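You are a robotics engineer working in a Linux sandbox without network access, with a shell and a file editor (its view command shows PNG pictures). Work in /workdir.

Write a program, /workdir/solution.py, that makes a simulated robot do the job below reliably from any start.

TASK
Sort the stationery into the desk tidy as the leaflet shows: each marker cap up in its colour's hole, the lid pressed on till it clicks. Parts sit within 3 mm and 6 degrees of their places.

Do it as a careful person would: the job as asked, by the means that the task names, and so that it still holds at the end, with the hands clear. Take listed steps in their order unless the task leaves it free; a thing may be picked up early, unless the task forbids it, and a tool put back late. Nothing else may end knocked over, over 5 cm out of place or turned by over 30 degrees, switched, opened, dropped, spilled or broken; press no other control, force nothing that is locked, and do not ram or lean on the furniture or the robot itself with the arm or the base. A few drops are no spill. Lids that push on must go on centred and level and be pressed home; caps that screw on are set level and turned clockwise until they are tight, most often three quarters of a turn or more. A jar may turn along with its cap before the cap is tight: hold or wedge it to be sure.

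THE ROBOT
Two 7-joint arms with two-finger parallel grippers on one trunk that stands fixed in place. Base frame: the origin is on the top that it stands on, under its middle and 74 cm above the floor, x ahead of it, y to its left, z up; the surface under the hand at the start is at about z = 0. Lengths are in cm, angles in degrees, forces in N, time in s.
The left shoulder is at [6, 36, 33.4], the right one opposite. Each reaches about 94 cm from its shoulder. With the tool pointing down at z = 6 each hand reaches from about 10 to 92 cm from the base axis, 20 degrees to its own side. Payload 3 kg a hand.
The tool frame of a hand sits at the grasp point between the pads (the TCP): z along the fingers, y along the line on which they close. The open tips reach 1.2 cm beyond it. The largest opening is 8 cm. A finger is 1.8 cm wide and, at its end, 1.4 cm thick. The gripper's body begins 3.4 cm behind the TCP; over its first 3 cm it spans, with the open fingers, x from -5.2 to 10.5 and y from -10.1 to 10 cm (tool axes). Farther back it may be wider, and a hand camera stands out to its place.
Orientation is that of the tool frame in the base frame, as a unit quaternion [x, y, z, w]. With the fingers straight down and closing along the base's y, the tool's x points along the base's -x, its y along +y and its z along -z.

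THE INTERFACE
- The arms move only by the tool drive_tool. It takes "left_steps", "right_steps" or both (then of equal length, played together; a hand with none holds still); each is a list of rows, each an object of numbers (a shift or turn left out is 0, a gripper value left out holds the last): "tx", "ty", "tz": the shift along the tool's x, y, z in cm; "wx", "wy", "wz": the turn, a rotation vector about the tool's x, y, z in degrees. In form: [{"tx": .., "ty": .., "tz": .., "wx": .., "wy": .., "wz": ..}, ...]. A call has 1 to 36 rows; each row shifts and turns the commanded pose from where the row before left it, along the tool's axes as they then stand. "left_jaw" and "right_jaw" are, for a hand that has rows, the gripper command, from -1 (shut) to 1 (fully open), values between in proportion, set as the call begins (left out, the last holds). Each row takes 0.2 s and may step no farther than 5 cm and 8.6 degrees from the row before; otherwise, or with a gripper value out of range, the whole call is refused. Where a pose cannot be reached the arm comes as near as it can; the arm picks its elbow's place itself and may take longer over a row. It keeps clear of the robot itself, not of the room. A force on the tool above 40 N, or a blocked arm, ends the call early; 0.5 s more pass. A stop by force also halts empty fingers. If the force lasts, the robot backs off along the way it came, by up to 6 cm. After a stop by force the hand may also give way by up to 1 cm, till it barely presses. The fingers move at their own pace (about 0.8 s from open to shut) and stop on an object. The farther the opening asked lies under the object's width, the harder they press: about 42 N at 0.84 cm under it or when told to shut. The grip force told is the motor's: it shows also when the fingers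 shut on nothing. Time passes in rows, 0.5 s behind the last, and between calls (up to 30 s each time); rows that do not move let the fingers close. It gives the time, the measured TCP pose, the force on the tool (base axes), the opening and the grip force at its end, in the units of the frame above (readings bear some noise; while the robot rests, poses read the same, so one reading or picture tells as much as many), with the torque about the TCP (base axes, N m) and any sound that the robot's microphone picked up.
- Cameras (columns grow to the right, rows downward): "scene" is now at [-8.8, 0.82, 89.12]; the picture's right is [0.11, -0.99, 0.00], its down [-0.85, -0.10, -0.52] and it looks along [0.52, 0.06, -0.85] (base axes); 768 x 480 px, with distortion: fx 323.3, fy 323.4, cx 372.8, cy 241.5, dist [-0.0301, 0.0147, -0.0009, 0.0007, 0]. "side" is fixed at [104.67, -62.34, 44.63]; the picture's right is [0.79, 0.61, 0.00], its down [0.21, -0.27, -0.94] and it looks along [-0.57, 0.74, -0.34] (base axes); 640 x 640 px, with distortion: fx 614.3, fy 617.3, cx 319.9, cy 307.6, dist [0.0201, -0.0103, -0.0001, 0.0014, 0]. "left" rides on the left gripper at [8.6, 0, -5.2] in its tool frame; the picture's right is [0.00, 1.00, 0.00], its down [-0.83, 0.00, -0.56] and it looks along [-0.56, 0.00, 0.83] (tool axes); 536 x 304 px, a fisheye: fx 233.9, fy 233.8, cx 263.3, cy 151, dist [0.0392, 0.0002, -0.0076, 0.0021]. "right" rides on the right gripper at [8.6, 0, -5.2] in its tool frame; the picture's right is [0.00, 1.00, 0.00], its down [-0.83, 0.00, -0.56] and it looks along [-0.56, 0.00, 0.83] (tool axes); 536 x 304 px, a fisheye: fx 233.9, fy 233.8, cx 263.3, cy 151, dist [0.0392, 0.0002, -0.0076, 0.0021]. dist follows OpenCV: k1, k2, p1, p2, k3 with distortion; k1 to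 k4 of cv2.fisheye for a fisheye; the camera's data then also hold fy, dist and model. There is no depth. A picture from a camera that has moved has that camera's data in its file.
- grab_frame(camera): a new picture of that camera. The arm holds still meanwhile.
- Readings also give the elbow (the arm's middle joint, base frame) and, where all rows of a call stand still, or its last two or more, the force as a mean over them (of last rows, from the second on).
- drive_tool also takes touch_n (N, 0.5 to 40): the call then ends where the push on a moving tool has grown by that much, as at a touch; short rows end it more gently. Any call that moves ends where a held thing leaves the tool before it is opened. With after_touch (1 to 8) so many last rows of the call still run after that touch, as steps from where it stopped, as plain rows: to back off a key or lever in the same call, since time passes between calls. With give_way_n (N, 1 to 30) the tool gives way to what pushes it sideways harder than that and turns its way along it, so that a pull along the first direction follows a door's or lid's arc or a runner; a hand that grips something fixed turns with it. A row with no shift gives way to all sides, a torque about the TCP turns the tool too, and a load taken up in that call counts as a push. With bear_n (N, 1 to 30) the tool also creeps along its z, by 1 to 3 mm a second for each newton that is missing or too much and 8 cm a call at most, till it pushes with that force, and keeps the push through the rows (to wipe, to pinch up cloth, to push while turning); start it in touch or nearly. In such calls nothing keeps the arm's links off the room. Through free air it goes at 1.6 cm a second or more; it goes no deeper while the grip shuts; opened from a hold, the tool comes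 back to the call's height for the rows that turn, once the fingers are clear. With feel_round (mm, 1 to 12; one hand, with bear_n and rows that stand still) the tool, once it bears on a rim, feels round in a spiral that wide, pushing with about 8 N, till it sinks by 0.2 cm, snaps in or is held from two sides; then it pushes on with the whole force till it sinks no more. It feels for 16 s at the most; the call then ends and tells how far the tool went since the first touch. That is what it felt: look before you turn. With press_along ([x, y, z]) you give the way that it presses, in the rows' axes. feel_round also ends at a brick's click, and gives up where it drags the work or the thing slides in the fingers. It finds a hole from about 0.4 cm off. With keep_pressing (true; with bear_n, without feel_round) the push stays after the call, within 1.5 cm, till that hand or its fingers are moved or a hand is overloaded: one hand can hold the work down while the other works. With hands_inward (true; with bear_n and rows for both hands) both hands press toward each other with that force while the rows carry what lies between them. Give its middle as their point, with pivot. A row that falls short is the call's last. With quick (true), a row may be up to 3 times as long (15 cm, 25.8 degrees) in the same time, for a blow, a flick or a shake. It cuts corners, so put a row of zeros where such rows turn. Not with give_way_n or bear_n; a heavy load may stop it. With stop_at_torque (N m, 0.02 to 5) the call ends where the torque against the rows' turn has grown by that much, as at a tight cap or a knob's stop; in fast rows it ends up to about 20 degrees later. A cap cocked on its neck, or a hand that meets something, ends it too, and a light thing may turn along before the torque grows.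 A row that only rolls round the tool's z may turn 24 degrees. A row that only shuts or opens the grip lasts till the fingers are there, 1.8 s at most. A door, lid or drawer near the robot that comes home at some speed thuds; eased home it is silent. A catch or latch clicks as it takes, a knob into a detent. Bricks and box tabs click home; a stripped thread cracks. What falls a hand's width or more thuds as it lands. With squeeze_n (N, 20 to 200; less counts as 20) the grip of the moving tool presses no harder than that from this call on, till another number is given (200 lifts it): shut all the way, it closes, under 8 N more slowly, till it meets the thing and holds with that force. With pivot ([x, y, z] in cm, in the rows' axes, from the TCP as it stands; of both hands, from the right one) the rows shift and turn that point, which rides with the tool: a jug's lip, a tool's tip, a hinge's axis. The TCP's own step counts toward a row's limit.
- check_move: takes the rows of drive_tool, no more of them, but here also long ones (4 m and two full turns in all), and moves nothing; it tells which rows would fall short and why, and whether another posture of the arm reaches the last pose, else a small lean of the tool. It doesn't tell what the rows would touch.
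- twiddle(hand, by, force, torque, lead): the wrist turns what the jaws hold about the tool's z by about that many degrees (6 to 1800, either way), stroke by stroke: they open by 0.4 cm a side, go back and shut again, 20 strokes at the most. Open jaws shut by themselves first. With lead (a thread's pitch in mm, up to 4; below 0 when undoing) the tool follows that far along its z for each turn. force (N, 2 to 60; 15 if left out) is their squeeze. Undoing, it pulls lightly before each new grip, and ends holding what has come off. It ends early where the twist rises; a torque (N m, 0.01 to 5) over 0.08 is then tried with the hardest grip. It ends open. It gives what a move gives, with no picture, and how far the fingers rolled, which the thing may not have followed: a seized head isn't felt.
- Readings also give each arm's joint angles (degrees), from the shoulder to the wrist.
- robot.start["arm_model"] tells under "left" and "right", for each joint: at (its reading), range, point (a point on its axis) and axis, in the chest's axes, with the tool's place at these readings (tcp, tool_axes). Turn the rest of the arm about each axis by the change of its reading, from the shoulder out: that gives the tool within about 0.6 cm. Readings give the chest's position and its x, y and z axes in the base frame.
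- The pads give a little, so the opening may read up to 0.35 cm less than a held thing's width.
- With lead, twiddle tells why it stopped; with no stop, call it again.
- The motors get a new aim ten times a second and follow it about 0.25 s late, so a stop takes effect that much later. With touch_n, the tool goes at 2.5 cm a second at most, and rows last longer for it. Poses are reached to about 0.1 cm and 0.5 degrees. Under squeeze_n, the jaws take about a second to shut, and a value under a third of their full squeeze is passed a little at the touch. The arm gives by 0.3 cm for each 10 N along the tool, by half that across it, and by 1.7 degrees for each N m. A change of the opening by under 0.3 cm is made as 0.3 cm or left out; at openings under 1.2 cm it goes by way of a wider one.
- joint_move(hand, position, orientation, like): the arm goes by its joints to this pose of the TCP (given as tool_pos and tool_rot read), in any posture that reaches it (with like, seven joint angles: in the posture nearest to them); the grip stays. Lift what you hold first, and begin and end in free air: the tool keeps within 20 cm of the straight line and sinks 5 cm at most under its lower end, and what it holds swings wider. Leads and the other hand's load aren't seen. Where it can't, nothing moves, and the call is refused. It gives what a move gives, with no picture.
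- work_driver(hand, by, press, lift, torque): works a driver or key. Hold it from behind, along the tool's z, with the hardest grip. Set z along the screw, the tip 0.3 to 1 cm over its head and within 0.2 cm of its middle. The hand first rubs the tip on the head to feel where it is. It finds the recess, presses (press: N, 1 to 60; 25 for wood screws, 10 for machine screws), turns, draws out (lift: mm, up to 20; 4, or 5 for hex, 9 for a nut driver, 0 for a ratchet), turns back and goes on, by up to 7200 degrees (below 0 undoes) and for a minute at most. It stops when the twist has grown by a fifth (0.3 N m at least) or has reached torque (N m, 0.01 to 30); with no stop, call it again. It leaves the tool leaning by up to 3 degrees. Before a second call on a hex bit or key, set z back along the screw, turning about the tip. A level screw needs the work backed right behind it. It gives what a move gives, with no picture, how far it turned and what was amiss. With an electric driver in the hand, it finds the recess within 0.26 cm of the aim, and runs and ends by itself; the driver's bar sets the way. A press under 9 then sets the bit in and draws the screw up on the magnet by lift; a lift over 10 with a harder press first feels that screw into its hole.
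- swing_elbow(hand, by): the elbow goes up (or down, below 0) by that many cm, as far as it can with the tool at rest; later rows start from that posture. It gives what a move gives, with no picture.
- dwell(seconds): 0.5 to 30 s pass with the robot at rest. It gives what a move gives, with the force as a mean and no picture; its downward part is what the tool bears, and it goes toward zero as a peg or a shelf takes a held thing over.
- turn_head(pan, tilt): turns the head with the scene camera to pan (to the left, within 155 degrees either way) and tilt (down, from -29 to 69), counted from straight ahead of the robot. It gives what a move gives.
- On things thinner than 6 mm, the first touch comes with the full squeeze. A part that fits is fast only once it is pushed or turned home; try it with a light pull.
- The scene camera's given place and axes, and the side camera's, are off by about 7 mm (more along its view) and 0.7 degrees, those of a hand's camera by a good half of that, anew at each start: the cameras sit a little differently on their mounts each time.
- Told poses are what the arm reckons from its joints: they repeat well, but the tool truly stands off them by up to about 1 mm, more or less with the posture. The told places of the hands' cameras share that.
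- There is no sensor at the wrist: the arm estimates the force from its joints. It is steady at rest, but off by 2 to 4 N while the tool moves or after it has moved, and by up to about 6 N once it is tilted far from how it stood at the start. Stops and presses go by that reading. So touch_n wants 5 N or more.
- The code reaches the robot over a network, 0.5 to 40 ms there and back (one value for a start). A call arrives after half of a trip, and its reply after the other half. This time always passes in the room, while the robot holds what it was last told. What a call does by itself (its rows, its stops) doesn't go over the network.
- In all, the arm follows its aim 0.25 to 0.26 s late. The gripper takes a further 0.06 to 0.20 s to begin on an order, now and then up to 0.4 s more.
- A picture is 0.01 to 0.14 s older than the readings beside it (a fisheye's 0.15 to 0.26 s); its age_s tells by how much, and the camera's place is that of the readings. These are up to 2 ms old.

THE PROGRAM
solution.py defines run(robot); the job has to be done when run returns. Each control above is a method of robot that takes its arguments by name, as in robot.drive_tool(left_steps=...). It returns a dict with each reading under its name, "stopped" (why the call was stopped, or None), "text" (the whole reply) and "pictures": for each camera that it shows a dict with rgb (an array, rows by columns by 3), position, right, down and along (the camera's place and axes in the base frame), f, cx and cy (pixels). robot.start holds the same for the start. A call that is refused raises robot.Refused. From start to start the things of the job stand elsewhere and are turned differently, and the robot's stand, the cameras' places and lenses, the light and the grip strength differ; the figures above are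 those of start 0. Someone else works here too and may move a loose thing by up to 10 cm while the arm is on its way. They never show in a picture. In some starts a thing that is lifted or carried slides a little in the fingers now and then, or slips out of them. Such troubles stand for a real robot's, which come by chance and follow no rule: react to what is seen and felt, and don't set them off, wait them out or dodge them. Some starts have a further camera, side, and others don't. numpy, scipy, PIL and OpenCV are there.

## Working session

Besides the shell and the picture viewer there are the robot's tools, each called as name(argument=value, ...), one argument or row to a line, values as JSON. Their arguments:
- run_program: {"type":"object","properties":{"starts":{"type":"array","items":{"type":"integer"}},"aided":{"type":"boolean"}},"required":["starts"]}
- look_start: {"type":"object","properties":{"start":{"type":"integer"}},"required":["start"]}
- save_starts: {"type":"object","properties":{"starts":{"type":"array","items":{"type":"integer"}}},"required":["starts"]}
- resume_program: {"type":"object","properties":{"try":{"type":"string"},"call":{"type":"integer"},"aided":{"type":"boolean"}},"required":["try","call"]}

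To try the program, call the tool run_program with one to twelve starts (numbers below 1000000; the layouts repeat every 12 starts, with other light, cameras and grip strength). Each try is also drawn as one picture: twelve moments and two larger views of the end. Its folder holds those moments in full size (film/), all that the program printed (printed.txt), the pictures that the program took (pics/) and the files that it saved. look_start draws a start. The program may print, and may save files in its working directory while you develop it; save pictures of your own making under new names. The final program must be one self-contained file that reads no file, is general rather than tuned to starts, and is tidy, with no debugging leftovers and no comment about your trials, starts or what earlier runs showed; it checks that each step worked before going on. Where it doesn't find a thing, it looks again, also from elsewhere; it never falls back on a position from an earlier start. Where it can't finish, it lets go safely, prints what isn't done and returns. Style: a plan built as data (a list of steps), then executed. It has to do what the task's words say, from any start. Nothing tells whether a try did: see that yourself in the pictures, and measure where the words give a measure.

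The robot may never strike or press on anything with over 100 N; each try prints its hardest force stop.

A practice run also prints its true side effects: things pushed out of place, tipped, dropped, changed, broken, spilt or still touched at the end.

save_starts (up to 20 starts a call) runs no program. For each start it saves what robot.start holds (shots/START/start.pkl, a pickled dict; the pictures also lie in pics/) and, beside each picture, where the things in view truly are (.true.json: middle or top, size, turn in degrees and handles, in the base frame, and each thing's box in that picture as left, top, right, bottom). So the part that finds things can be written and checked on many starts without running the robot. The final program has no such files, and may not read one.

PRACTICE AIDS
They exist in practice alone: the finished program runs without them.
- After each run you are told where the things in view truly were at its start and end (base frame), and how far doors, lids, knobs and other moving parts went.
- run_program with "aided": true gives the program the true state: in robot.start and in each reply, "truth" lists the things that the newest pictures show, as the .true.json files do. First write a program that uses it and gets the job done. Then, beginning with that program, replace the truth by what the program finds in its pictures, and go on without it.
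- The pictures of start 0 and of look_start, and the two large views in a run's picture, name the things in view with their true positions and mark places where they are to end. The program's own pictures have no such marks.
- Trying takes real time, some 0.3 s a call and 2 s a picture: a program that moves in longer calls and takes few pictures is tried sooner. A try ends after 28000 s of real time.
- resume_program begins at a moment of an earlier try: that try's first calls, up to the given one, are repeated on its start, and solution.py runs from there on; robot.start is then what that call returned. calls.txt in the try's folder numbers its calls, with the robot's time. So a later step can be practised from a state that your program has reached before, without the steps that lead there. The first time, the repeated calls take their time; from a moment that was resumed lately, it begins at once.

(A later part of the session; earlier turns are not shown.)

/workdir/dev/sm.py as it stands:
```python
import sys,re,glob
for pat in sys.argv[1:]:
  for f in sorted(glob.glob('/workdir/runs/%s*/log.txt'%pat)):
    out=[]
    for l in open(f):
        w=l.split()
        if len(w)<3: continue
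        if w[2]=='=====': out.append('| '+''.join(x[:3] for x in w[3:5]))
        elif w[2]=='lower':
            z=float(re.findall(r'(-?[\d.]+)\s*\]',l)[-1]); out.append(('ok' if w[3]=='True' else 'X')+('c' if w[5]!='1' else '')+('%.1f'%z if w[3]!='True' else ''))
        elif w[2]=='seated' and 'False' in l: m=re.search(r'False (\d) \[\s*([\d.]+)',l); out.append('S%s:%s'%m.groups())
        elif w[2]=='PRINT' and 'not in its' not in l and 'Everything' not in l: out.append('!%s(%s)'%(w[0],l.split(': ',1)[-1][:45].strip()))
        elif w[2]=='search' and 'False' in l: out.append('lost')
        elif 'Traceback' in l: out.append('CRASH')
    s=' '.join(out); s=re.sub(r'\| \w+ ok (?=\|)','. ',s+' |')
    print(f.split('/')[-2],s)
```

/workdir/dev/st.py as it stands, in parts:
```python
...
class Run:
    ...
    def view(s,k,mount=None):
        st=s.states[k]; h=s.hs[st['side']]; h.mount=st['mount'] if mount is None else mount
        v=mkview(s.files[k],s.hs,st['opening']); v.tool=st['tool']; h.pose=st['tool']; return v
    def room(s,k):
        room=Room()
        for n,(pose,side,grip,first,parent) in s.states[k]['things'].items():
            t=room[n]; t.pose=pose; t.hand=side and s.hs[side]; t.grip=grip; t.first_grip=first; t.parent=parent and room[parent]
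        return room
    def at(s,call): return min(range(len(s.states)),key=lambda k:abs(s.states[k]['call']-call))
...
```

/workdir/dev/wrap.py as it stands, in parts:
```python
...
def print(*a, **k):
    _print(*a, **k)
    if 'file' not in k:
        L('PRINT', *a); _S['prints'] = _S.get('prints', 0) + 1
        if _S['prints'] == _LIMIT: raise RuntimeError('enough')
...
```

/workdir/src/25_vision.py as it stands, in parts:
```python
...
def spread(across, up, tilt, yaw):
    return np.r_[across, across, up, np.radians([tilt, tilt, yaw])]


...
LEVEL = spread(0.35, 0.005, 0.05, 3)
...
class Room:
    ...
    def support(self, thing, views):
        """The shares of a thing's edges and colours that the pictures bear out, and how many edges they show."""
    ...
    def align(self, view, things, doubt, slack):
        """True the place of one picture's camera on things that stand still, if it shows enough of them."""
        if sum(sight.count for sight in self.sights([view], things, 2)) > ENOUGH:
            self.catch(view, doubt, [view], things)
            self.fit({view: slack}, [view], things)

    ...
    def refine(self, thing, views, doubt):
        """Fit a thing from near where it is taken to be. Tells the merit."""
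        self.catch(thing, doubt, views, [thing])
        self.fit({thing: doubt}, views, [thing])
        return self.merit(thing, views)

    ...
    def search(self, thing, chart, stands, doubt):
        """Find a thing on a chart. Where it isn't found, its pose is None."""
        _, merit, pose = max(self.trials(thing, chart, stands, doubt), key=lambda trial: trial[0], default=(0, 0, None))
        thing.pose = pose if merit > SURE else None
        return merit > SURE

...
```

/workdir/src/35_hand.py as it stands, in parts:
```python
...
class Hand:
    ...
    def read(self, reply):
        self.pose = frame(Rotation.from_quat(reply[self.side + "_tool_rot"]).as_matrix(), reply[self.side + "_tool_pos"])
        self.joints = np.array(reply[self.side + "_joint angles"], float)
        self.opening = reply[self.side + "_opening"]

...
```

run_program(
  starts=[168,186,187,188,192,193,194,195,196,197,198,199],
  aided=true,
)

```text
start 168: the program ran to its end; ended at 1404 s after 838 calls; force stops 0; side effects: none; picture: runs/025_start168/film.png
truly, at the start (base frame, cm): bamboo base middle [41.5, 11.8, 1.8], turned 90.0 degrees; mesh pot middle [32.1, -22.6, 5.4], turned 175.0 degrees; marker grid middle [49.5, -13.7, 3.1], turned 170.0 degrees; red flipchart marker middle [57.8, -6.9, 1.7], turned 96.0 degrees; black flipchart marker middle [57.7, -0.7, 1.7], turned -94.0 degrees; green flipchart marker middle [57.6, 5.1, 1.7], turned 83.0 degrees; blue flipchart marker middle [57.6, 10.8, 1.7], turned 94.0 degrees; frosted case middle [41.0, 36.8, 3.2], turned -178.0 degrees; divider middle [43.0, -26.7, 3.4], turned 90.0 degrees; memo block middle [58.5, 18.8, 1.8], turned 81.0 degrees; divider middle [43.0, -22.7, 3.4],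 turned 90.0 degrees; memo block middle [59.5, 28.3, 1.8], turned 104.0 degrees; big pink clip middle [60.0, -16.2, 1.4], turned 160.0 degrees; big green clip middle [59.5, 39.8, 1.4], turned 25.0 degrees; frosted lid middle [41.0, 50.0, 2.3], turned 180.0 degrees; slotted block middle [43.0, -24.7, 1.7], turned 90.0 degrees
truly, at the end (base frame, cm): bamboo base middle [41.5, 11.9, 1.8], turned 90.0 degrees; mesh pot middle [41.4, 0.1, 6.4], turned 0.0 degrees; marker grid middle [41.4, 0.1, 10.9], turned 90.0 degrees; red flipchart marker middle [43.2, -1.6, 9.1], turned 44.0 degrees; black flipchart marker middle [39.5, -1.6, 9.1], turned -1.0 degrees; green flipchart marker middle [43.1, 1.9, 9.1], turned 112.0 degrees; blue flipchart marker middle [39.7, 1.8, 9.1], turned 179.0 degrees; frosted case middle [41.6, 17.1, 4.2], turned 90.0 degrees; divider middle [41.6, 13.4, 4.3], turned -90.0 degrees; memo block middle [41.6, 17.1, 3.2], turned 90.0 degrees; divider middle [41.6, 20.9, 4.3], turned -90.0 degrees; memo block middle [41.5, 17.2, 4.9], turned 90.0 degrees; big pink clip middle [41.5, 10.2, 2.8], turned 90.0 degrees; big green clip middle [41.7, 24.0, 2.8], turned 90.0 degrees; frosted lid middle [41.6, 17.1, 7.1], turned 90.0 degrees; slotted block middle [43.0, -24.7, 1.7], turned 90.0 degrees
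Everything is in its place.

start 186: the program ran to its end; ended at 1544 s after 897 calls; force stops 0; side effects: none; picture: runs/025_start186/film.png
truly, at the start (base frame, cm): bamboo base middle [46.5, 11.8, 1.8], turned 90.0 degrees; mesh pot middle [42.5, -13.2, 5.4], turned 98.0 degrees; marker grid middle [54.5, -13.7, 3.1], turned 170.0 degrees; red flipchart marker middle [62.8, -6.9, 1.7], turned 96.0 degrees; black flipchart marker middle [62.7, -0.7, 1.7], turned -94.0 degrees; green flipchart marker middle [62.6, 5.1, 1.7], turned 83.0 degrees; blue flipchart marker middle [62.6, 10.8, 1.7], turned 94.0 degrees; frosted case middle [46.0, 36.8, 3.2], turned -178.0 degrees; divider middle [48.0, -26.7, 3.4], turned 90.0 degrees; memo block middle [65.7, 20.4, 1.8], turned 87.0 degrees; divider middle [48.0, -22.7, 3.4], turned 90.0 degrees; memo block middle [64.5, 28.3, 1.8], turned 104.0 degrees; big pink clip middle [65.0, -16.2, 1.4], turned 160.0 degrees; big green clip middle [64.5, 39.8, 1.4], turned 25.0 degrees; frosted lid middle [46.0, 50.0, 2.3], turned 180.0 degrees; slotted block middle [48.0, -24.7, 1.7], turned 90.0 degrees
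truly, at the end (base frame, cm): bamboo base middle [46.7, 11.8, 1.8], turned 90.0 degrees; mesh pot middle [46.8, 0.1, 6.4], turned 90.0 degrees; marker grid middle [46.8, 0.1, 10.9], turned 90.0 degrees; red flipchart marker middle [48.7, -1.7, 9.1], turned 46.0 degrees; black flipchart marker middle [44.9, -1.6, 9.1], turned 0.0 degrees; green flipchart marker middle [48.6, 1.8, 9.1], turned 113.0 degrees; blue flipchart marker middle [45.0, 2.0, 9.1], turned 180.0 degrees; frosted case middle [46.8, 17.0, 4.2], turned 90.0 degrees; divider middle [46.8, 13.2, 4.3], turned -90.0 degrees; memo block middle [46.9, 17.0, 3.2], turned 90.0 degrees; divider middle [46.8, 20.7, 4.3], turned -90.0 degrees; memo block middle [47.0, 17.0, 4.9], turned 90.0 degrees; big pink clip middle [46.8, 10.1, 2.8], turned 91.0 degrees; big green clip middle [46.8, 23.8, 2.8], turned 91.0 degrees; frosted lid middle [46.8, 17.0, 7.1], turned -90.0 degrees; slotted block middle [48.0, -24.7, 1.7], turned 90.0 degrees
pink clip: not in its place
lid: stopped in row 5 (left hand): the held thing left the tool; the commanded pose is now the measured one
Everything is in its place.

start 187: the program ran to its end; ended at 1491 s after 854 calls; force stops 0; side effects: none; picture: runs/025_start187/film.png
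truly, at the start (base frame, cm): bamboo base middle [45.0, 15.3, 1.8], turned -103.0 degrees; mesh pot middle [42.5, -8.2, 5.4], turned 98.0 degrees; marker grid middle [54.5, -8.7, 3.1], turned 170.0 degrees; red flipchart marker middle [62.8, -1.9, 1.7], turned 96.0 degrees; black flipchart marker middle [62.7, 4.4, 1.7], turned -94.0 degrees; green flipchart marker middle [62.6, 10.1, 1.7], turned 83.0 degrees; blue flipchart marker middle [62.6, 15.9, 1.7], turned 94.0 degrees; frosted case middle [46.0, 41.8, 3.2], turned -178.0 degrees; divider middle [48.0, -21.7, 3.4], turned 90.0 degrees; memo block middle [67.7, 23.6, 1.8], turned -3.0 degrees; divider middle [48.0, -17.7, 3.4], turned 90.0 degrees; memo block middle [69.2, 34.1, 1.8], turned -172.0 degrees; big pink clip middle [65.0, -11.2, 1.4], turned 160.0 degrees; big green clip middle [64.5, 44.9, 1.4], turned 25.0 degrees; frosted lid middle [46.0, 55.0, 2.3], turned -180.0 degrees; slotted block middle [48.0, -19.7, 1.7], turned 90.0 degrees
truly, at the end (base frame, cm): bamboo base middle [45.1, 15.3, 1.8], turned -103.0 degrees; mesh pot middle [47.7, 26.8, 6.4], turned 77.0 degrees; marker grid middle [47.6, 26.8, 10.9], turned -103.0 degrees; red flipchart marker middle [46.3, 28.8, 9.1], turned 167.0 degrees; black flipchart marker middle [49.7, 28.1, 9.1], turned 123.0 degrees; green flipchart marker middle [45.4, 25.5, 9.1], turned -13.0 degrees; blue flipchart marker middle [48.9, 24.7, 9.1], turned 56.0 degrees; frosted case middle [44.1, 10.2, 4.2], turned 77.0 degrees; divider middle [43.3, 6.6, 4.3], turned -103.0 degrees; memo block middle [43.9, 10.3, 4.9], turned 78.0 degrees; divider middle [44.9, 13.9, 4.3], turned -103.0 degrees; memo block middle [44.0, 10.2, 3.2], turned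 -103.0 degrees; big pink clip middle [45.6, 17.0, 2.8], turned -102.0 degrees; big green clip middle [42.5, 3.5, 2.8], turned -102.0 degrees; frosted lid middle [44.1, 10.2, 7.1], turned 77.0 degrees; slotted block middle [48.0, -19.7, 1.7], turned 90.0 degrees
pink clip: not in its place
Everything is in its place.

start 188: the program ran to its end; ended at 1416 s after 844 calls; force stops 0; side effects: none; picture: runs/025_start188/film.png
truly, at the start (base frame, cm): bamboo base middle [46.5, 11.8, 1.8], turned 90.0 degrees; mesh pot middle [42.5, -13.2, 5.4], turned 98.0 degrees; marker grid middle [54.5, -13.7, 3.1], turned 170.0 degrees; red flipchart marker middle [62.8, -6.9, 1.7], turned 96.0 degrees; black flipchart marker middle [62.7, -0.7, 1.7], turned -94.0 degrees; green flipchart marker middle [62.6, 5.1, 1.7], turned 83.0 degrees; blue flipchart marker middle [62.6, 10.8, 1.7], turned 94.0 degrees; frosted case middle [46.0, 36.8, 3.2], turned -178.0 degrees; divider middle [48.0, -26.7, 3.4], turned 90.0 degrees; memo block middle [68.1, 19.0, 1.8], turned -7.0 degrees; divider middle [48.0, -22.7, 3.4], turned 90.0 degrees; memo block middle [59.8, 24.0, 1.8], turned -163.0 degrees; big pink clip middle [65.0, -16.2, 1.4], turned 160.0 degrees; big green clip middle [64.5, 39.8, 1.4], turned 25.0 degrees; frosted lid middle [36.0, 50.5, 2.3], turned 179.0 degrees; stationery board middle [52.5, 12.8, 0.5], turned 90.0 degrees
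truly, at the end (base frame, cm): bamboo base middle [46.6, 11.8, 1.8], turned 90.0 degrees; mesh pot middle [46.6, 0.0, 6.4], turned 90.0 degrees; marker grid middle [46.6, 0.1, 10.9], turned 90.0 degrees; red flipchart marker middle [48.3, -1.7, 9.1], turned 45.0 degrees; black flipchart marker middle [44.8, -1.7, 9.1], turned 0.0 degrees; green flipchart marker middle [48.3, 1.8, 9.1], turned 113.0 degrees; blue flipchart marker middle [44.8, 1.7, 9.1], turned 180.0 degrees; frosted case middle [46.6, 17.0, 4.2], turned 90.0 degrees; divider middle [46.5, 20.7, 4.3], turned -90.0 degrees; memo block middle [46.5, 17.0, 3.2], turned 90.0 degrees; divider middle [46.5, 13.2, 4.3], turned -90.0 degrees; memo block middle [46.6, 17.1, 4.9], turned -89.0 degrees; big pink clip middle [46.6, 10.0, 2.8], turned 90.0 degrees; big green clip middle [46.6, 23.8, 2.8], turned 90.0 degrees; frosted lid middle [46.6, 17.0, 7.1], turned 90.0 degrees; slotted block middle [48.0, -24.7, 1.7], turned 90.0 degrees
second memo block: the fingers didn't get hold of the second memo block
Everything is in its place.

start 192: the program ran to its end; ended at 1439 s after 845 calls; force stops 0; side effects: none; picture: runs/025_start192/film.png
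truly, at the start (base frame, cm): bamboo base middle [41.5, 11.8, 1.8], turned 90.0 degrees; mesh pot middle [32.1, -22.6, 5.4], turned 175.0 degrees; marker grid middle [49.5, -13.7, 3.1], turned 170.0 degrees; red flipchart marker middle [57.8, -6.9, 1.7], turned 96.0 degrees; black flipchart marker middle [57.7, -0.7, 1.7], turned -94.0 degrees; green flipchart marker middle [57.6, 5.1, 1.7], turned 83.0 degrees; blue flipchart marker middle [57.6, 10.8, 1.7], turned 94.0 degrees; frosted case middle [41.0, 36.8, 3.2], turned -178.0 degrees; divider middle [43.0, -26.7, 3.4], turned 90.0 degrees; memo block middle [58.5, 18.8, 1.8], turned 81.0 degrees; divider middle [43.0, -22.7, 3.4], turned 90.0 degrees; memo block middle [59.5, 28.3, 1.8], turned 104.0 degrees; big pink clip middle [60.0, -16.2, 1.4], turned 160.0 degrees; big green clip middle [59.5, 39.8, 1.4], turned 25.0 degrees; frosted lid middle [41.0, 50.0, 2.3], turned 180.0 degrees; stationery board middle [47.5, 12.8, 0.5], turned 90.0 degrees
truly, at the end (base frame, cm): bamboo base middle [41.6, 11.6, 1.8], turned 90.0 degrees; mesh pot middle [41.6, -0.3, 6.4], turned 0.0 degrees; marker grid middle [41.5, -0.2, 10.9], turned 90.0 degrees; red flipchart marker middle [43.4, -1.9, 9.1], turned 45.0 degrees; black flipchart marker middle [39.6, -2.0, 9.1], turned -1.0 degrees; green flipchart marker middle [43.3, 1.5, 9.1], turned 112.0 degrees; blue flipchart marker middle [39.7, 1.5, 9.1], turned 180.0 degrees; frosted case middle [41.6, 16.8, 4.2], turned 90.0 degrees; divider middle [41.5, 13.0, 4.3], turned -90.0 degrees; memo block middle [41.6, 16.7, 3.2], turned 90.0 degrees; divider middle [41.6, 20.5, 4.3], turned -90.0 degrees; memo block middle [41.7, 16.7, 4.9], turned 90.0 degrees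; big pink clip middle [41.7, 9.8, 2.8], turned 90.0 degrees; big green clip middle [41.6, 23.6, 2.8], turned 90.0 degrees; frosted lid middle [41.6, 16.8, 7.1], turned 90.0 degrees; slotted block middle [43.0, -24.8, 1.7], turned 91.0 degrees
pink clip: not in its place
Everything is in its place.

start 193: the program ran to its end; ended at 1359 s after 808 calls; force stops 0; side effects: none; picture: runs/025_start193/film.png
truly, at the start (base frame, cm): bamboo base middle [46.5, 11.8, 1.8], turned 90.0 degrees; mesh pot middle [41.5, -11.7, 5.4], turned 86.0 degrees; marker grid middle [54.5, -13.7, 3.1], turned 170.0 degrees; red flipchart marker middle [62.8, -6.9, 1.7], turned 96.0 degrees; black flipchart marker middle [62.7, -0.6, 1.7], turned -94.0 degrees; green flipchart marker middle [62.6, 5.1, 1.7], turned 83.0 degrees; blue flipchart marker middle [62.6, 10.9, 1.7], turned 94.0 degrees; frosted case middle [46.0, 36.8, 3.2], turned -178.0 degrees; divider middle [48.0, -26.7, 3.4], turned 90.0 degrees; memo block middle [63.5, 18.8, 1.8], turned 81.0 degrees; divider middle [48.0, -22.7, 3.4], turned 90.0 degrees; memo block middle [63.6, 29.3, 1.8], turned 145.0 degrees; big pink clip middle [65.0, -16.2, 1.4], turned 160.0 degrees; big green clip middle [64.5, 39.9, 1.4], turned 25.0 degrees; frosted lid middle [46.0, 50.0, 2.3], turned -180.0 degrees; slotted block middle [48.0, -24.7, 1.7], turned 90.0 degrees
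truly, at the end (base frame, cm): bamboo base middle [46.6, 12.1, 1.8], turned 90.0 degrees; mesh pot middle [46.7, 0.2, 6.4], turned 90.0 degrees; marker grid middle [46.7, 0.2, 10.9], turned 90.0 degrees; red flipchart marker middle [48.4, -1.6, 9.1], turned 45.0 degrees; black flipchart marker middle [44.8, -1.5, 9.1], turned 0.0 degrees; green flipchart marker middle [48.4, 2.0, 9.1], turned 112.0 degrees; blue flipchart marker middle [44.9, 1.9, 9.1], turned 179.0 degrees; frosted case middle [46.6, 17.3, 4.2], turned 90.0 degrees; divider middle [46.6, 13.6, 4.3], turned -90.0 degrees; memo block middle [46.7, 17.2, 3.2], turned 91.0 degrees; divider middle [46.6, 21.1, 4.3], turned -90.0 degrees; memo block middle [46.6, 17.2, 4.9], turned -89.0 degrees; big pink clip middle [46.8, 10.2, 2.8], turned 92.0 degrees; big green clip middle [46.6, 24.1, 2.8], turned 91.0 degrees; frosted lid middle [46.6, 17.3, 7.1], turned 90.0 degrees; slotted block middle [48.0, -24.7, 1.7], turned 90.0 degrees
Everything is in its place.

start 194: the program ran to its end; ended at 4236 s after 2165 calls; force stops 0; side effects: none; picture: runs/025_start194/film.png
truly, at the start (base frame, cm): bamboo base middle [46.5, 16.8, 1.8], turned 90.0 degrees; mesh pot middle [42.5, -8.2, 5.4], turned 98.0 degrees; marker grid middle [54.5, -8.7, 3.1], turned 170.0 degrees; red flipchart marker middle [62.8, -1.9, 1.7], turned 96.0 degrees; black flipchart marker middle [62.7, 4.3, 1.7], turned -94.0 degrees; green flipchart marker middle [62.6, 10.1, 1.7], turned 83.0 degrees; blue flipchart marker middle [62.6, 15.8, 1.7], turned 94.0 degrees; frosted case middle [46.0, 41.8, 3.2], turned -178.0 degrees; divider middle [48.0, -21.7, 3.4], turned 90.0 degrees; memo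 block middle [60.8, 21.7, 1.8], turned 96.0 degrees; divider middle [48.0, -17.7, 3.4], turned 90.0 degrees; memo block middle [67.3, 34.1, 1.8], turned -134.0 degrees; big pink clip middle [65.0, -11.2, 1.4], turned 160.0 degrees; big green clip middle [64.5, 44.8, 1.4], turned 25.0 degrees; frosted lid middle [46.0, 55.0, 2.3], turned 180.0 degrees; stationery board middle [52.5, 17.8, 0.5], turned 90.0 degrees
truly, at the end (base frame, cm): bamboo base middle [46.7, 16.9, 1.8], turned 90.0 degrees; mesh pot middle [46.7, 5.1, 6.4], turned 90.0 degrees; marker grid middle [46.7, 5.1, 10.9], turned 90.0 degrees; red flipchart marker middle [48.5, 3.3, 9.1], turned 45.0 degrees; black flipchart marker middle [44.8, 3.4, 9.1], turned -1.0 degrees; green flipchart marker middle [48.4, 6.8, 9.1], turned 112.0 degrees; blue flipchart marker middle [44.8, 6.8, 9.1], turned 179.0 degrees; frosted case middle [46.7, 22.0, 4.2], turned 90.0 degrees; divider middle [46.8, 25.8, 4.3], turned -90.0 degrees; memo block middle [60.8, 21.7, 1.8], turned 96.0 degrees; divider middle [48.0, -17.7, 3.4], turned 90.0 degrees; memo block middle [67.3, 34.1, 1.8], turned -134.0 degrees; big pink clip middle [65.0, -11.3, 1.4], turned 160.0 degrees; big green clip middle [64.5, 44.8, 1.4], turned 25.0 degrees; frosted lid middle [46.0, 55.0, 2.3], turned -180.0 degrees; slotted block middle [48.0, -19.7, 1.7], turned 90.0 degrees
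first divider: the first divider isn't where it was seen
first divider: the first divider isn't where it was seen
first divider: the first divider isn't where it was seen
first divider: the first divider isn't where it was seen
second divider: the second divider isn't where it was seen
second divider: the second divider isn't where it was seen
second divider: the second divider isn't where it was seen
first divider: the first divider isn't where it was seen
Not done: first divider, first memo block, second memo block, pink clip, green clip, lid
                                        ~~~~~~~~~~~~~^^
  File "solution.py", line 1807, in run
    if not self.complete(stage) or earlier and not self.recheck(earlier):
           ~~~~~~~~~~~~~^^^^^^^
  File "solution.py", line 1776, in complete
    if step not in self.done and self.do(step):
                                 ~~~~~~~^^^^^^
  File "solution.py", line 1850, in g
    r = f(s, *a, **k)
  File "solution.py", line 1767, in do
    print(f"{step.thing}: {trouble}")
    ~~~~~^^^^^^^^^^^^^^^^^^^^^^^^^^^^
  File "solution.py", line 1896, in print
    if _S['prints'] == _LIMIT: raise RuntimeError('enough')
                               ^^^^^^^^^^^^^^^^^^^^^^^^^^^^
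RuntimeError: enough

start 195: the program ran to its end; ended at 1384 s after 816 calls; force stops 0; side effects: none; picture: runs/025_start195/film.png
truly, at the start (base frame, cm): bamboo base middle [46.5, 11.8, 1.8], turned 90.0 degrees; mesh pot middle [34.9, -19.2, 5.4], turned 107.0 degrees; marker grid middle [54.5, -13.7, 3.1], turned 170.0 degrees; red flipchart marker middle [62.8, -6.9, 1.7], turned 96.0 degrees; black flipchart marker middle [62.7, -0.7, 1.7], turned -94.0 degrees; green flipchart marker middle [62.6, 5.1, 1.7], turned 83.0 degrees; blue flipchart marker middle [62.6, 10.8, 1.7], turned 94.0 degrees; frosted case middle [46.0, 36.8, 3.2], turned -178.0 degrees; divider middle [48.0, -26.7, 3.4], turned 90.0 degrees; memo block middle [63.5, 18.8, 1.8], turned 81.0 degrees; divider middle [48.0, -22.7, 3.4], turned 90.0 degrees; memo block middle [64.5, 28.3, 1.8], turned 104.0 degrees; big pink clip middle [65.0, -16.2, 1.4], turned 160.0 degrees; big green clip middle [64.5, 39.8, 1.4], turned 25.0 degrees; frosted lid middle [46.0, 50.0, 2.3], turned 180.0 degrees; slotted block middle [48.0, -24.7, 1.7], turned 90.0 degrees
truly, at the end (base frame, cm): bamboo base middle [46.7, 11.6, 1.8], turned 90.0 degrees; mesh pot middle [46.8, -0.1, 6.4], turned 90.0 degrees; marker grid middle [46.7, -0.1, 10.9], turned 90.0 degrees; red flipchart marker middle [48.5, -1.8, 9.1], turned 46.0 degrees; black flipchart marker middle [44.9, -1.8, 9.1], turned 1.0 degrees; green flipchart marker middle [48.5, 1.6, 9.1], turned 113.0 degrees; blue flipchart marker middle [45.0, 1.6, 9.1], turned 180.0 degrees; frosted case middle [46.6, 16.9, 4.2], turned 90.0 degrees; divider middle [46.6, 13.1, 4.3], turned -90.0 degrees; memo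 block middle [46.6, 16.8, 3.2], turned 90.0 degrees; divider middle [46.6, 20.7, 4.3], turned -90.0 degrees; memo block middle [46.6, 16.9, 4.9], turned 91.0 degrees; big pink clip middle [46.8, 9.9, 2.8], turned 91.0 degrees; big green clip middle [46.7, 23.8, 2.8], turned 91.0 degrees; frosted lid middle [46.6, 16.9, 7.1], turned 90.0 degrees; slotted block middle [48.0, -24.7, 1.7], turned 90.0 degrees
Everything is in its place.

start 196: the program ran to its end; ended at 1417 s after 820 calls; force stops 0; side effects: none; picture: runs/025_start196/film.png
truly, at the start (base frame, cm): bamboo base middle [46.5, 11.8, 1.8], turned 90.0 degrees; mesh pot middle [40.3, -14.1, 5.4], turned -163.0 degrees; marker grid middle [54.5, -13.7, 3.1], turned 170.0 degrees; red flipchart marker middle [62.8, -6.9, 1.7], turned 96.0 degrees; black flipchart marker middle [62.7, -0.7, 1.7], turned -94.0 degrees; green flipchart marker middle [62.6, 5.1, 1.7], turned 83.0 degrees; blue flipchart marker middle [62.6, 10.8, 1.7], turned 94.0 degrees; frosted case middle [46.0, 36.8, 3.2], turned -178.0 degrees; divider middle [48.0, -26.7, 3.4], turned 90.0 degrees; memo block middle [67.2, 19.2, 1.8], turned -91.0 degrees; divider middle [48.0, -22.7, 3.4], turned 90.0 degrees; memo block middle [64.5, 28.3, 1.8], turned 104.0 degrees; big pink clip middle [65.0, -16.2, 1.4], turned 160.0 degrees; big green clip middle [64.5, 39.8, 1.4], turned 25.0 degrees; frosted lid middle [46.0, 50.0, 2.3], turned 180.0 degrees; slotted block middle [48.0, -24.7, 1.7], turned 90.0 degrees
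truly, at the end (base frame, cm): bamboo base middle [46.7, 11.8, 1.8], turned 90.0 degrees; mesh pot middle [46.7, 0.0, 6.4], turned 180.0 degrees; marker grid middle [46.7, 0.1, 10.9], turned 90.0 degrees; red flipchart marker middle [48.5, -1.7, 9.1], turned 45.0 degrees; black flipchart marker middle [45.0, -1.7, 9.1], turned 0.0 degrees; green flipchart marker middle [48.4, 1.8, 9.1], turned 112.0 degrees; blue flipchart marker middle [44.9, 1.7, 9.1], turned 178.0 degrees; frosted case middle [46.8, 17.0, 4.2], turned 90.0 degrees; divider middle [46.8, 13.2, 4.3], turned -90.0 degrees; memo block middle [46.7, 17.0, 3.2], turned -90.0 degrees; divider middle [46.8, 20.7, 4.3], turned -90.0 degrees; memo block middle [46.8, 16.9, 4.9], turned 90.0 degrees; big pink clip middle [46.6, 9.9, 2.8], turned 90.0 degrees; big green clip middle [46.9, 23.9, 2.8], turned 90.0 degrees; frosted lid middle [46.8, 17.0, 7.1], turned 90.0 degrees; slotted block middle [48.0, -24.6, 1.7], turned 89.0 degrees
pink clip: not in its place
Everything is in its place.

start 197: the program ran to its end; ended at 1438 s after 839 calls; force stops 0; side effects: none; picture: runs/025_start197/film.png
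truly, at the start (base frame, cm): bamboo base middle [46.5, 11.8, 1.8], turned 90.0 degrees; mesh pot middle [42.5, -13.2, 5.4], turned 98.0 degrees; marker grid middle [54.5, -13.7, 3.1], turned 170.0 degrees; red flipchart marker middle [62.8, -6.9, 1.7], turned 96.0 degrees; black flipchart marker middle [62.7, -0.7, 1.7], turned -94.0 degrees; green flipchart marker middle [62.6, 5.1, 1.7], turned 83.0 degrees; blue flipchart marker middle [62.6, 10.8, 1.7], turned 94.0 degrees; frosted case middle [46.0, 36.8, 3.2], turned -178.0 degrees; divider middle [48.0, -26.7, 3.4], turned 90.0 degrees; memo block middle [64.5, 24.1, 1.8], turned -74.0 degrees; divider middle [48.0, -22.7, 3.4], turned 90.0 degrees; memo block middle [65.2, 32.1, 1.8], turned 101.0 degrees; big pink clip middle [65.0, -16.2, 1.4], turned 160.0 degrees; big green clip middle [68.7, 42.3, 1.2], turned 75.0 degrees; frosted lid middle [46.0, 50.0, 2.3], turned -180.0 degrees; slotted block middle [48.0, -24.7, 1.7], turned 90.0 degrees
truly, at the end (base frame, cm): bamboo base middle [46.7, 11.9, 1.8], turned 90.0 degrees; mesh pot middle [46.7, 0.2, 6.4], turned 90.0 degrees; marker grid middle [46.7, 0.2, 10.9], turned 90.0 degrees; red flipchart marker middle [48.6, -1.6, 9.1], turned 44.0 degrees; black flipchart marker middle [44.9, -1.5, 9.1], turned 0.0 degrees; green flipchart marker middle [48.4, 1.9, 9.1], turned 112.0 degrees; blue flipchart marker middle [45.0, 1.9, 9.1], turned 180.0 degrees; frosted case middle [46.8, 17.2, 4.2], turned 90.0 degrees; divider middle [46.8, 20.9, 4.3], turned -90.0 degrees; memo block middle [46.8, 17.1, 4.9], turned -90.0 degrees; divider middle [46.8, 13.4, 4.3], turned -90.0 degrees; memo block middle [46.8, 17.1, 3.2], turned 90.0 degrees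; big pink clip middle [46.9, 10.1, 2.8], turned 90.0 degrees; big green clip middle [46.8, 24.1, 2.8], turned 90.0 degrees; frosted lid middle [46.8, 17.2, 7.1], turned 90.0 degrees; slotted block middle [48.0, -24.7, 1.7], turned 90.0 degrees
Everything is in its place.

start 198: the program ran to its end; ended at 1480 s after 868 calls; force stops 0; side effects: none; picture: runs/025_start198/film.png
truly, at the start (base frame, cm): bamboo base middle [46.5, 11.8, 1.8], turned 90.0 degrees; mesh pot middle [42.5, -13.2, 5.4], turned 98.0 degrees; marker grid middle [54.5, -13.7, 3.1], turned 170.0 degrees; red flipchart marker middle [62.8, -6.9, 1.7], turned 96.0 degrees; black flipchart marker middle [62.7, -0.6, 1.7], turned -94.0 degrees; green flipchart marker middle [62.6, 5.1, 1.7], turned 83.0 degrees; blue flipchart marker middle [62.6, 10.9, 1.7], turned 94.0 degrees; frosted case middle [46.0, 36.8, 3.2], turned -178.0 degrees; divider middle [48.0, -26.7, 3.4], turned 90.0 degrees; memo block middle [65.7, 20.4, 1.8], turned 87.0 degrees; divider middle [48.0, -22.7, 3.4], turned 90.0 degrees; memo block middle [64.5, 28.3, 1.8], turned 104.0 degrees; big pink clip middle [65.0, -16.2, 1.4], turned 160.0 degrees; big green clip middle [64.5, 39.9, 1.4], turned 25.0 degrees; frosted lid middle [46.0, 50.0, 2.3], turned -180.0 degrees; slotted block middle [48.0, -24.7, 1.7], turned 90.0 degrees
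truly, at the end (base frame, cm): bamboo base middle [46.7, 11.8, 1.8], turned 90.0 degrees; mesh pot middle [46.7, 0.0, 6.4], turned 90.0 degrees; marker grid middle [46.7, 0.0, 10.9], turned 90.0 degrees; red flipchart marker middle [48.4, -1.8, 9.1], turned 45.0 degrees; black flipchart marker middle [44.9, -1.7, 9.1], turned -1.0 degrees; green flipchart marker middle [48.4, 1.7, 9.1], turned 112.0 degrees; blue flipchart marker middle [45.0, 1.9, 9.1], turned 179.0 degrees; frosted case middle [46.6, 17.0, 4.2], turned 90.0 degrees; divider middle [46.6, 20.7, 4.3], turned -89.0 degrees; memo block middle [46.8, 16.9, 3.2], turned 90.0 degrees; divider middle [46.7, 13.2, 4.3], turned -90.0 degrees; memo block middle [46.8, 16.8, 4.9], turned 90.0 degrees; big pink clip middle [46.9, 10.0, 2.8], turned 90.0 degrees; big green clip middle [46.7, 23.8, 2.8], turned 91.0 degrees; frosted lid middle [46.6, 17.0, 7.1], turned 90.0 degrees; slotted block middle [48.0, -24.7, 1.7], turned 90.0 degrees
case: stopped in row 5 (left hand): the held thing left the tool; the commanded pose is now the measured one
Everything is in its place.

start 199: the program ran to its end; ended at 1472 s after 839 calls; force stops 0; side effects: none; picture: runs/025_start199/film.png
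truly, at the start (base frame, cm): bamboo base middle [45.0, 15.3, 1.8], turned -103.0 degrees; mesh pot middle [42.5, -8.2, 5.4], turned 98.0 degrees; marker grid middle [54.5, -8.7, 3.1], turned 170.0 degrees; red flipchart marker middle [62.8, -1.9, 1.7], turned 96.0 degrees; black flipchart marker middle [62.7, 4.3, 1.7], turned -94.0 degrees; green flipchart marker middle [62.6, 10.1, 1.7], turned 83.0 degrees; blue flipchart marker middle [62.6, 15.8, 1.7], turned 94.0 degrees; frosted case middle [46.0, 41.8, 3.2], turned -178.0 degrees; divider middle [48.0, -21.7, 3.4], turned 90.0 degrees; memo block middle [67.7, 23.6, 1.8], turned -3.0 degrees; divider middle [48.0, -17.7, 3.4], turned 90.0 degrees; memo block middle [69.2, 34.1, 1.8], turned -172.0 degrees; big pink clip middle [65.0, -11.2, 1.4], turned 160.0 degrees; big green clip middle [64.5, 44.8, 1.4], turned 25.0 degrees; frosted lid middle [46.0, 55.0, 2.3], turned 180.0 degrees; stationery board middle [52.5, 17.8, 0.5], turned 90.0 degrees
truly, at the end (base frame, cm): bamboo base middle [45.1, 15.1, 1.8], turned -103.0 degrees; mesh pot middle [47.7, 26.6, 6.4], turned 77.0 degrees; marker grid middle [47.7, 26.6, 10.9], turned -103.0 degrees; red flipchart marker middle [46.3, 28.6, 9.1], turned 168.0 degrees; black flipchart marker middle [49.8, 27.8, 9.1], turned 78.0 degrees; green flipchart marker middle [45.5, 25.3, 9.1], turned -13.0 degrees; blue flipchart marker middle [49.0, 24.4, 9.1], turned 54.0 degrees; frosted case middle [43.9, 10.0, 4.2], turned 77.0 degrees; divider middle [44.7, 13.7, 4.3], turned -103.0 degrees; memo block middle [44.0, 10.0, 4.9], turned 77.0 degrees; divider middle [43.0, 6.3, 4.3], turned -103.0 degrees; memo block middle [43.9, 10.0, 3.2], turned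 -103.0 degrees; big pink clip middle [45.5, 16.7, 2.8], turned -102.0 degrees; big green clip middle [42.3, 3.2, 2.8], turned -103.0 degrees; frosted lid middle [43.9, 10.0, 7.1], turned 77.0 degrees; slotted block middle [48.0, -19.7, 1.7], turned 90.0 degrees
pink clip: not in its place
Everything is in its place.
```

```bash
cd /workdir; python3 dev/sm.py 025; grep -n "mount\|found" runs/025_start194/log.txt | cut -c1-150; grep -A60 "===== first divider" runs/025_start194/log.txt | grep -v "travel\|jaws" | head -24 | cut -c1-220
```

```text
025_start168 | pot okc . . . . . | cas okc . . . . . . | lid X0.6 ok |
025_start186 | pot okc . . | blumar X8.8 ok . . | cas okc . . . . | pincli ok S3:0.26 . | lid !799(stopped in row 5 (left hand): the held thing) ok |
025_start187 | pot okc . . . . . | cas okc . . . . | pincli ok S3:0.24 . . |
025_start188 | pot okc . . . . . | cas okc . . . | secmem !630(the fingers didn't get hold of the second mem) ok . . . |
025_start192 | pot okc . . | blumar X9.1 ok . . | cas okc . . . . | pincli ok S3:0.26 . . |
025_start193 | pot okc . . . . . | cas okc | firdiv X4.0 okc . . . . . . |
025_start194 | pot okc . . . . . | cas okc | firdiv !607(the first divider isn't where it was seen) !809(the first divider isn't where it was seen) !1009(the first divider isn't where it was seen) !1209(the first divider isn't where it was seen) | secdiv !1407(the second divider isn't where it was seen) !1607(the second divider isn't where it was seen) !1807(the second divider isn't where it was seen) ok | firdiv !2162(the first divider isn't where it was seen) !2165(first divider, first memo block, second memo) CRASH CRASH |
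025_start195 | pot Xc0.5 okc . . . . . | cas okc . . . . . . . |
025_start196 | pot okc . . . . . | cas okc . . . . | pincli ok S3:0.21 . . |
025_start197 | pot okc . . . . . | cas okc . . . . . | grecli lost ok . |
025_start198 | pot okc . . | blumar X8.9 ok . . | cas !416(stopped in row 5 (left hand): the held thing) okc . . . . . . . |
025_start199 | pot okc . . . . . | cas okc . . . . | pincli ok S3:0.29 . . |
18:  63   89.6 mount left [-0.08 -0.29 -0.12 -0.16  0.24 -0.09]
19:  63   89.6 mount right [ 0.05  0.14 -0.61 -0.01 -0.02 -0.33]
20:  63   89.6   found base [46.53 16.78  0.85] y90.0 l0.0 0.96 TRUE d[ 0.03 -0.02 -0.05] dy-0.0 tilt0
21:  63   89.6   found case [46.03 41.86  0.93] y1.9 l0.0 0.86 TRUE d[0.03 0.06 0.03] dy-0.1 tilt0
22:  63   89.6   found lid [46.05 55.1   0.9 ] y-0.1 l0.0 0.99 TRUE d[ 0.05  0.1  -0.  ] dy-0.1 tilt0
23:  63   89.6   found pot [42.5  -8.26  0.9 ] y7.9 l0.1 0.92 TRUE d[-0.01 -0.06  0.  ] dy-0.1 tilt0
24:  63   89.6   found grid [54.51 -8.78  0.92] y170.0 l0.0 0.87 TRUE d[ 0.01 -0.08 -0.  ] dy-0.0 tilt0
25:  63   89.6   found first memo block [67.36 34.1   0.89] y45.6 l0.0 0.93 TRUE d[ 0.06 -0.   -0.06] dy-0.4 tilt0
26:  63   89.6   found second memo block [60.84 21.68  0.89] y96.2 l0.0 0.95 TRUE d[ 0.04 -0.02 -0.06] dy0.2 tilt0
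27:  63   89.6   found black marker [56.02  4.73  1.75] y-94.0 l90.0 0.9 TRUE d[ 0.05 -0.03  0.05] dy0.0 tilt90
28:  63   89.6   found blue marker [69.34 16.25  1.76] y94.0 l90.0 0.88 TRUE d[ 0.01 -0.02  0.06] dy-0.0 tilt90
29:  63   89.6   found red marker [69.53 -1.3   1.75] y95.8 l90.0 0.88 TRUE d[ 0.01 -0.09  0.05] dy-0.2 tilt90
30:  63   89.6   found green marker [69.33  9.24  1.75] y82.9 l90.0 0.88 TRUE d[ 0.03 -0.02  0.05] dy-0.1 tilt90
31:  63   89.6   found pink clip [ 64.91 -11.26   0.89] y158.9 l0.0 0.84 TRUE d[-0.09 -0.06 -0.01] dy-1.1 tilt5
32:  63   89.6   found green clip [64.43 44.75  0.9 ] y26.0 l0.0 0.84 TRUE d[-0.07 -0.05 -0.  ] dy1.0 tilt5
33:  63   89.6   found first divider [ 48.   -17.77   1.39] y90.0 l0.0 0.9 TRUE d[-0.   -0.07 -0.06] dy0.0 tilt0
34:  63   89.6   found second divider [ 47.98 -21.85   1.41] y90.5 l0.0 0.9 TRUE d[-0.02 -0.15 -0.04] dy0.5 tilt0
35:  63   89.6   found leaflet [32.54 19.11  0.32] y0.1 l30.1 0.87 
36:  63   89.6   found holder [ 47.99 -19.81   0.9 ] y90.0 l0.0 0.0 TRUE d[-0.01 -0.11  0.  ] dy0.0 tilt0
 417  706.4 ===== first divider
 432  733.3  choose first divider left 0 [0.  0.  3.5] 0.2 tilt 0 [  42.   46.   11.   94.  -13.   41. -121.]
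 440  756.3   search first divider True [ 48.12 -17.75   1.39] y89.9 l0.0 [(1.43, 0.79), (1.35, 0.79), (0.98, 0.56), (0.57, 0.15)] TRUE d[ 0.12 -0.05 -0.06] dy-0.1 tilt0
 455  783.7   hunt first divider [(array([ 48.1, -17.7,   3.5]), 3), (array([36.6, -3.8,  8.8]), 9), (array([ 35.3, -21.2,   3. ]), 18)] [(1.26, 0.79)]
 467  808.4   confirm first divider True [ 48.04 -17.74   1.4 ] y90.0 l0.0 TRUE d[ 0.04 -0.04 -0.05] dy-0.0 tilt0
 479  827.5  choose first divider left 0 [0.  0.  3.5] 0.2 tilt 0 [  42.   46.   11.   94.  -13.   41. -121.]
 486  848.4   search first divider True [ 48.12 -17.73   1.4 ] y89.9 l0.0 [(1.39, 0.75), (1.29, 0.75), (0.93, 0.52), (0.69, 0.29)] TRUE d[ 0.12 -0.03 -0.05] dy-0.1 tilt0
 501  876.1   hunt first divider [(array([ 48.1, -17.7,   3.6]), 2), (array([36.7, -4.1,  8.9]), 5), (array([ 35.3, -21.4,   2.9]), 19)] [(1.23, 0.75)]
 513  902.0   confirm first divider True [ 48.13 -17.74   1.4 ] y89.9 l0.0 TRUE d[ 0.13 -0.04 -0.05] dy-0.1 tilt0
 525  921.0  choose first divider left 0 [0.  0.  3.5] 0.2 tilt 0 [  42.   46.   11.   94.  -13.   41. -121.]
 532  942.3   search first divider True [ 48.14 -17.72   1.4 ] y90.0 l0.0 [(1.41, 0.77), (1.3, 0.77), (0.69, 0.28), (0.6, 0.2)] TRUE d[ 0.14 -0.02 -0.05] dy0.0 tilt0
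 543  966.3    joint_move right [ 22.3    7.43   7.42 133.16 -21.51  55.95 -35.5 ]
 549  974.0   hunt first divider [(array([ 48. , -17.7,   3.5]), 2), (array([36.8, -3.7,  9. ]), 4), (array([ 35.2, -21.3,   2.9]), 19)] [(1.29, 0.81)]
 561  999.6   confirm first divider True [ 48.15 -17.75   1.4 ] y89.9 l0.0 TRUE d[ 0.15 -0.05 -0.05] dy-0.1 tilt0
 573 1018.3  choose first divider left 0 [0.  0.  3.5] 0.2 tilt 0 [  42.   46.   11.   94.  -13.   41. -121.]
 580 1039.6   search first divider True [ 48.14 -17.73   1.4 ] y90.0 l0.0 [(1.41, 0.77), (1.3, 0.77), (0.65, 0.25), (0.93, 0.53)] TRUE d[ 0.14 -0.03 -0.05] dy-0.0 tilt0
--
1968 3822.5 ===== first divider
1983 3850.0  choose first divider left 0 [0.  0.  3.5] 0.2 tilt 0 [  42.   46.   11.   94.  -13.   41. -121.]
1991 3874.2   search first divider True [ 48.15 -17.71   1.4 ] y90.0 l0.0 [(1.36, 0.76), (1.3, 0.75), (0.74, 0.3), (0.95, 0.54)] TRUE d[ 0.15 -0.01 -0.05] dy0.0 tilt0
2006 3901.8   hunt first divider [(array([ 48.2, -17.8,   3.3]), 2), (array([ 35.3, -21.4,   3. ]), 18), (array([36.9, -3.9,  8.8]), 2)] [(1.27, 0.8)]
2018 3928.9   confirm first divider True [ 48.13 -17.75   1.4 ] y89.9 l0.0 TRUE d[ 0.13 -0.05 -0.05] dy-0.1 tilt0
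2030 3947.8  choose first divider left 0 [0.  0.  3.5] 0.2 tilt 0 [  42.   46.   11.   94.  -13.   41. -121.]
2037 3969.2   search first divider True [ 48.13 -17.72   1.4 ] y90.2 l0.0 [(1.34, 0.75), (1.29, 0.75), (0.64, 0.2), (0.95, 0.54)] TRUE d[ 0.13 -0.02 -0.05] dy0.2 tilt0
```

```bash
cd /workdir && cat > dev/t41.py <<'E'
exec(open('/workdir/dev/st.py').read())
import re,collections
out=collections.defaultdict(list)
for run in sorted(glob.glob('/workdir/runs/02[345]_*'))[int(sys.argv[1])::2]:
    r=Run(os.path.basename(run)); step=None; last=''
    for l in open(run+'/log.txt'):
        if '=====' in l: step=l.split('=====')[1].strip()
        m=re.search(r'^\s*(\d+).* search (case|\w+ divider) True.* l0.0 ',l)
        if m:
            k=r.at(int(m.group(1))); room=r.room(k); t=room[step]; vs=[r.view(j) for j in range(k-3,k+1)]
            if t.pose is None: continue
            room.refine(t,vs,LEVEL); a=room.support(t,vs[-1:])[0]
            D=spread(0.2,0.1,0.15,0.15); room.align(vs[-1],[t],D,D)
            out[step.split()[-1]].append((round(float(room.support(t,vs[-1:])[0]),2),round(float(a),2),run[-3:]))
for k,v in out.items(): print(k,len(v),sorted(v)[:8])
E
for k in 0 1; do OMP_NUM_THREADS=1 python3 dev/t41.py $k & done; wait
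```

```text
divider 23 [(0.89, 0.85, '189'), (0.89, 0.87, '187'), (0.94, 0.83, '183'), (0.94, 0.83, '191'), (0.95, 0.94, '183'), (0.95, 0.95, '186'), (0.96, 0.95, '199'), (0.97, 0.96, '191')]
case 5 [(0.97, 0.85, '183'), (0.98, 0.92, '187'), (1.0, 0.84, '191'), (1.0, 0.96, '185'), (1.0, 1.0, '199')]
case 8 [(0.76, 0.06, '188'), (1.0, 0.98, '180'), (1.0, 0.98, '194'), (1.0, 0.99, '187'), (1.0, 0.99, '190'), (1.0, 0.99, '196'), (1.0, 0.99, '198'), (1.0, 1.0, '184')]
divider 55 [(0.73, 0.6, '194'), (0.85, 0.47, '194'), (0.88, 0.37, '194'), (0.89, 0.85, '192'), (0.9, 0.29, '194'), (0.9, 0.37, '194'), (0.9, 0.47, '194'), (0.91, 0.34, '194')]
```

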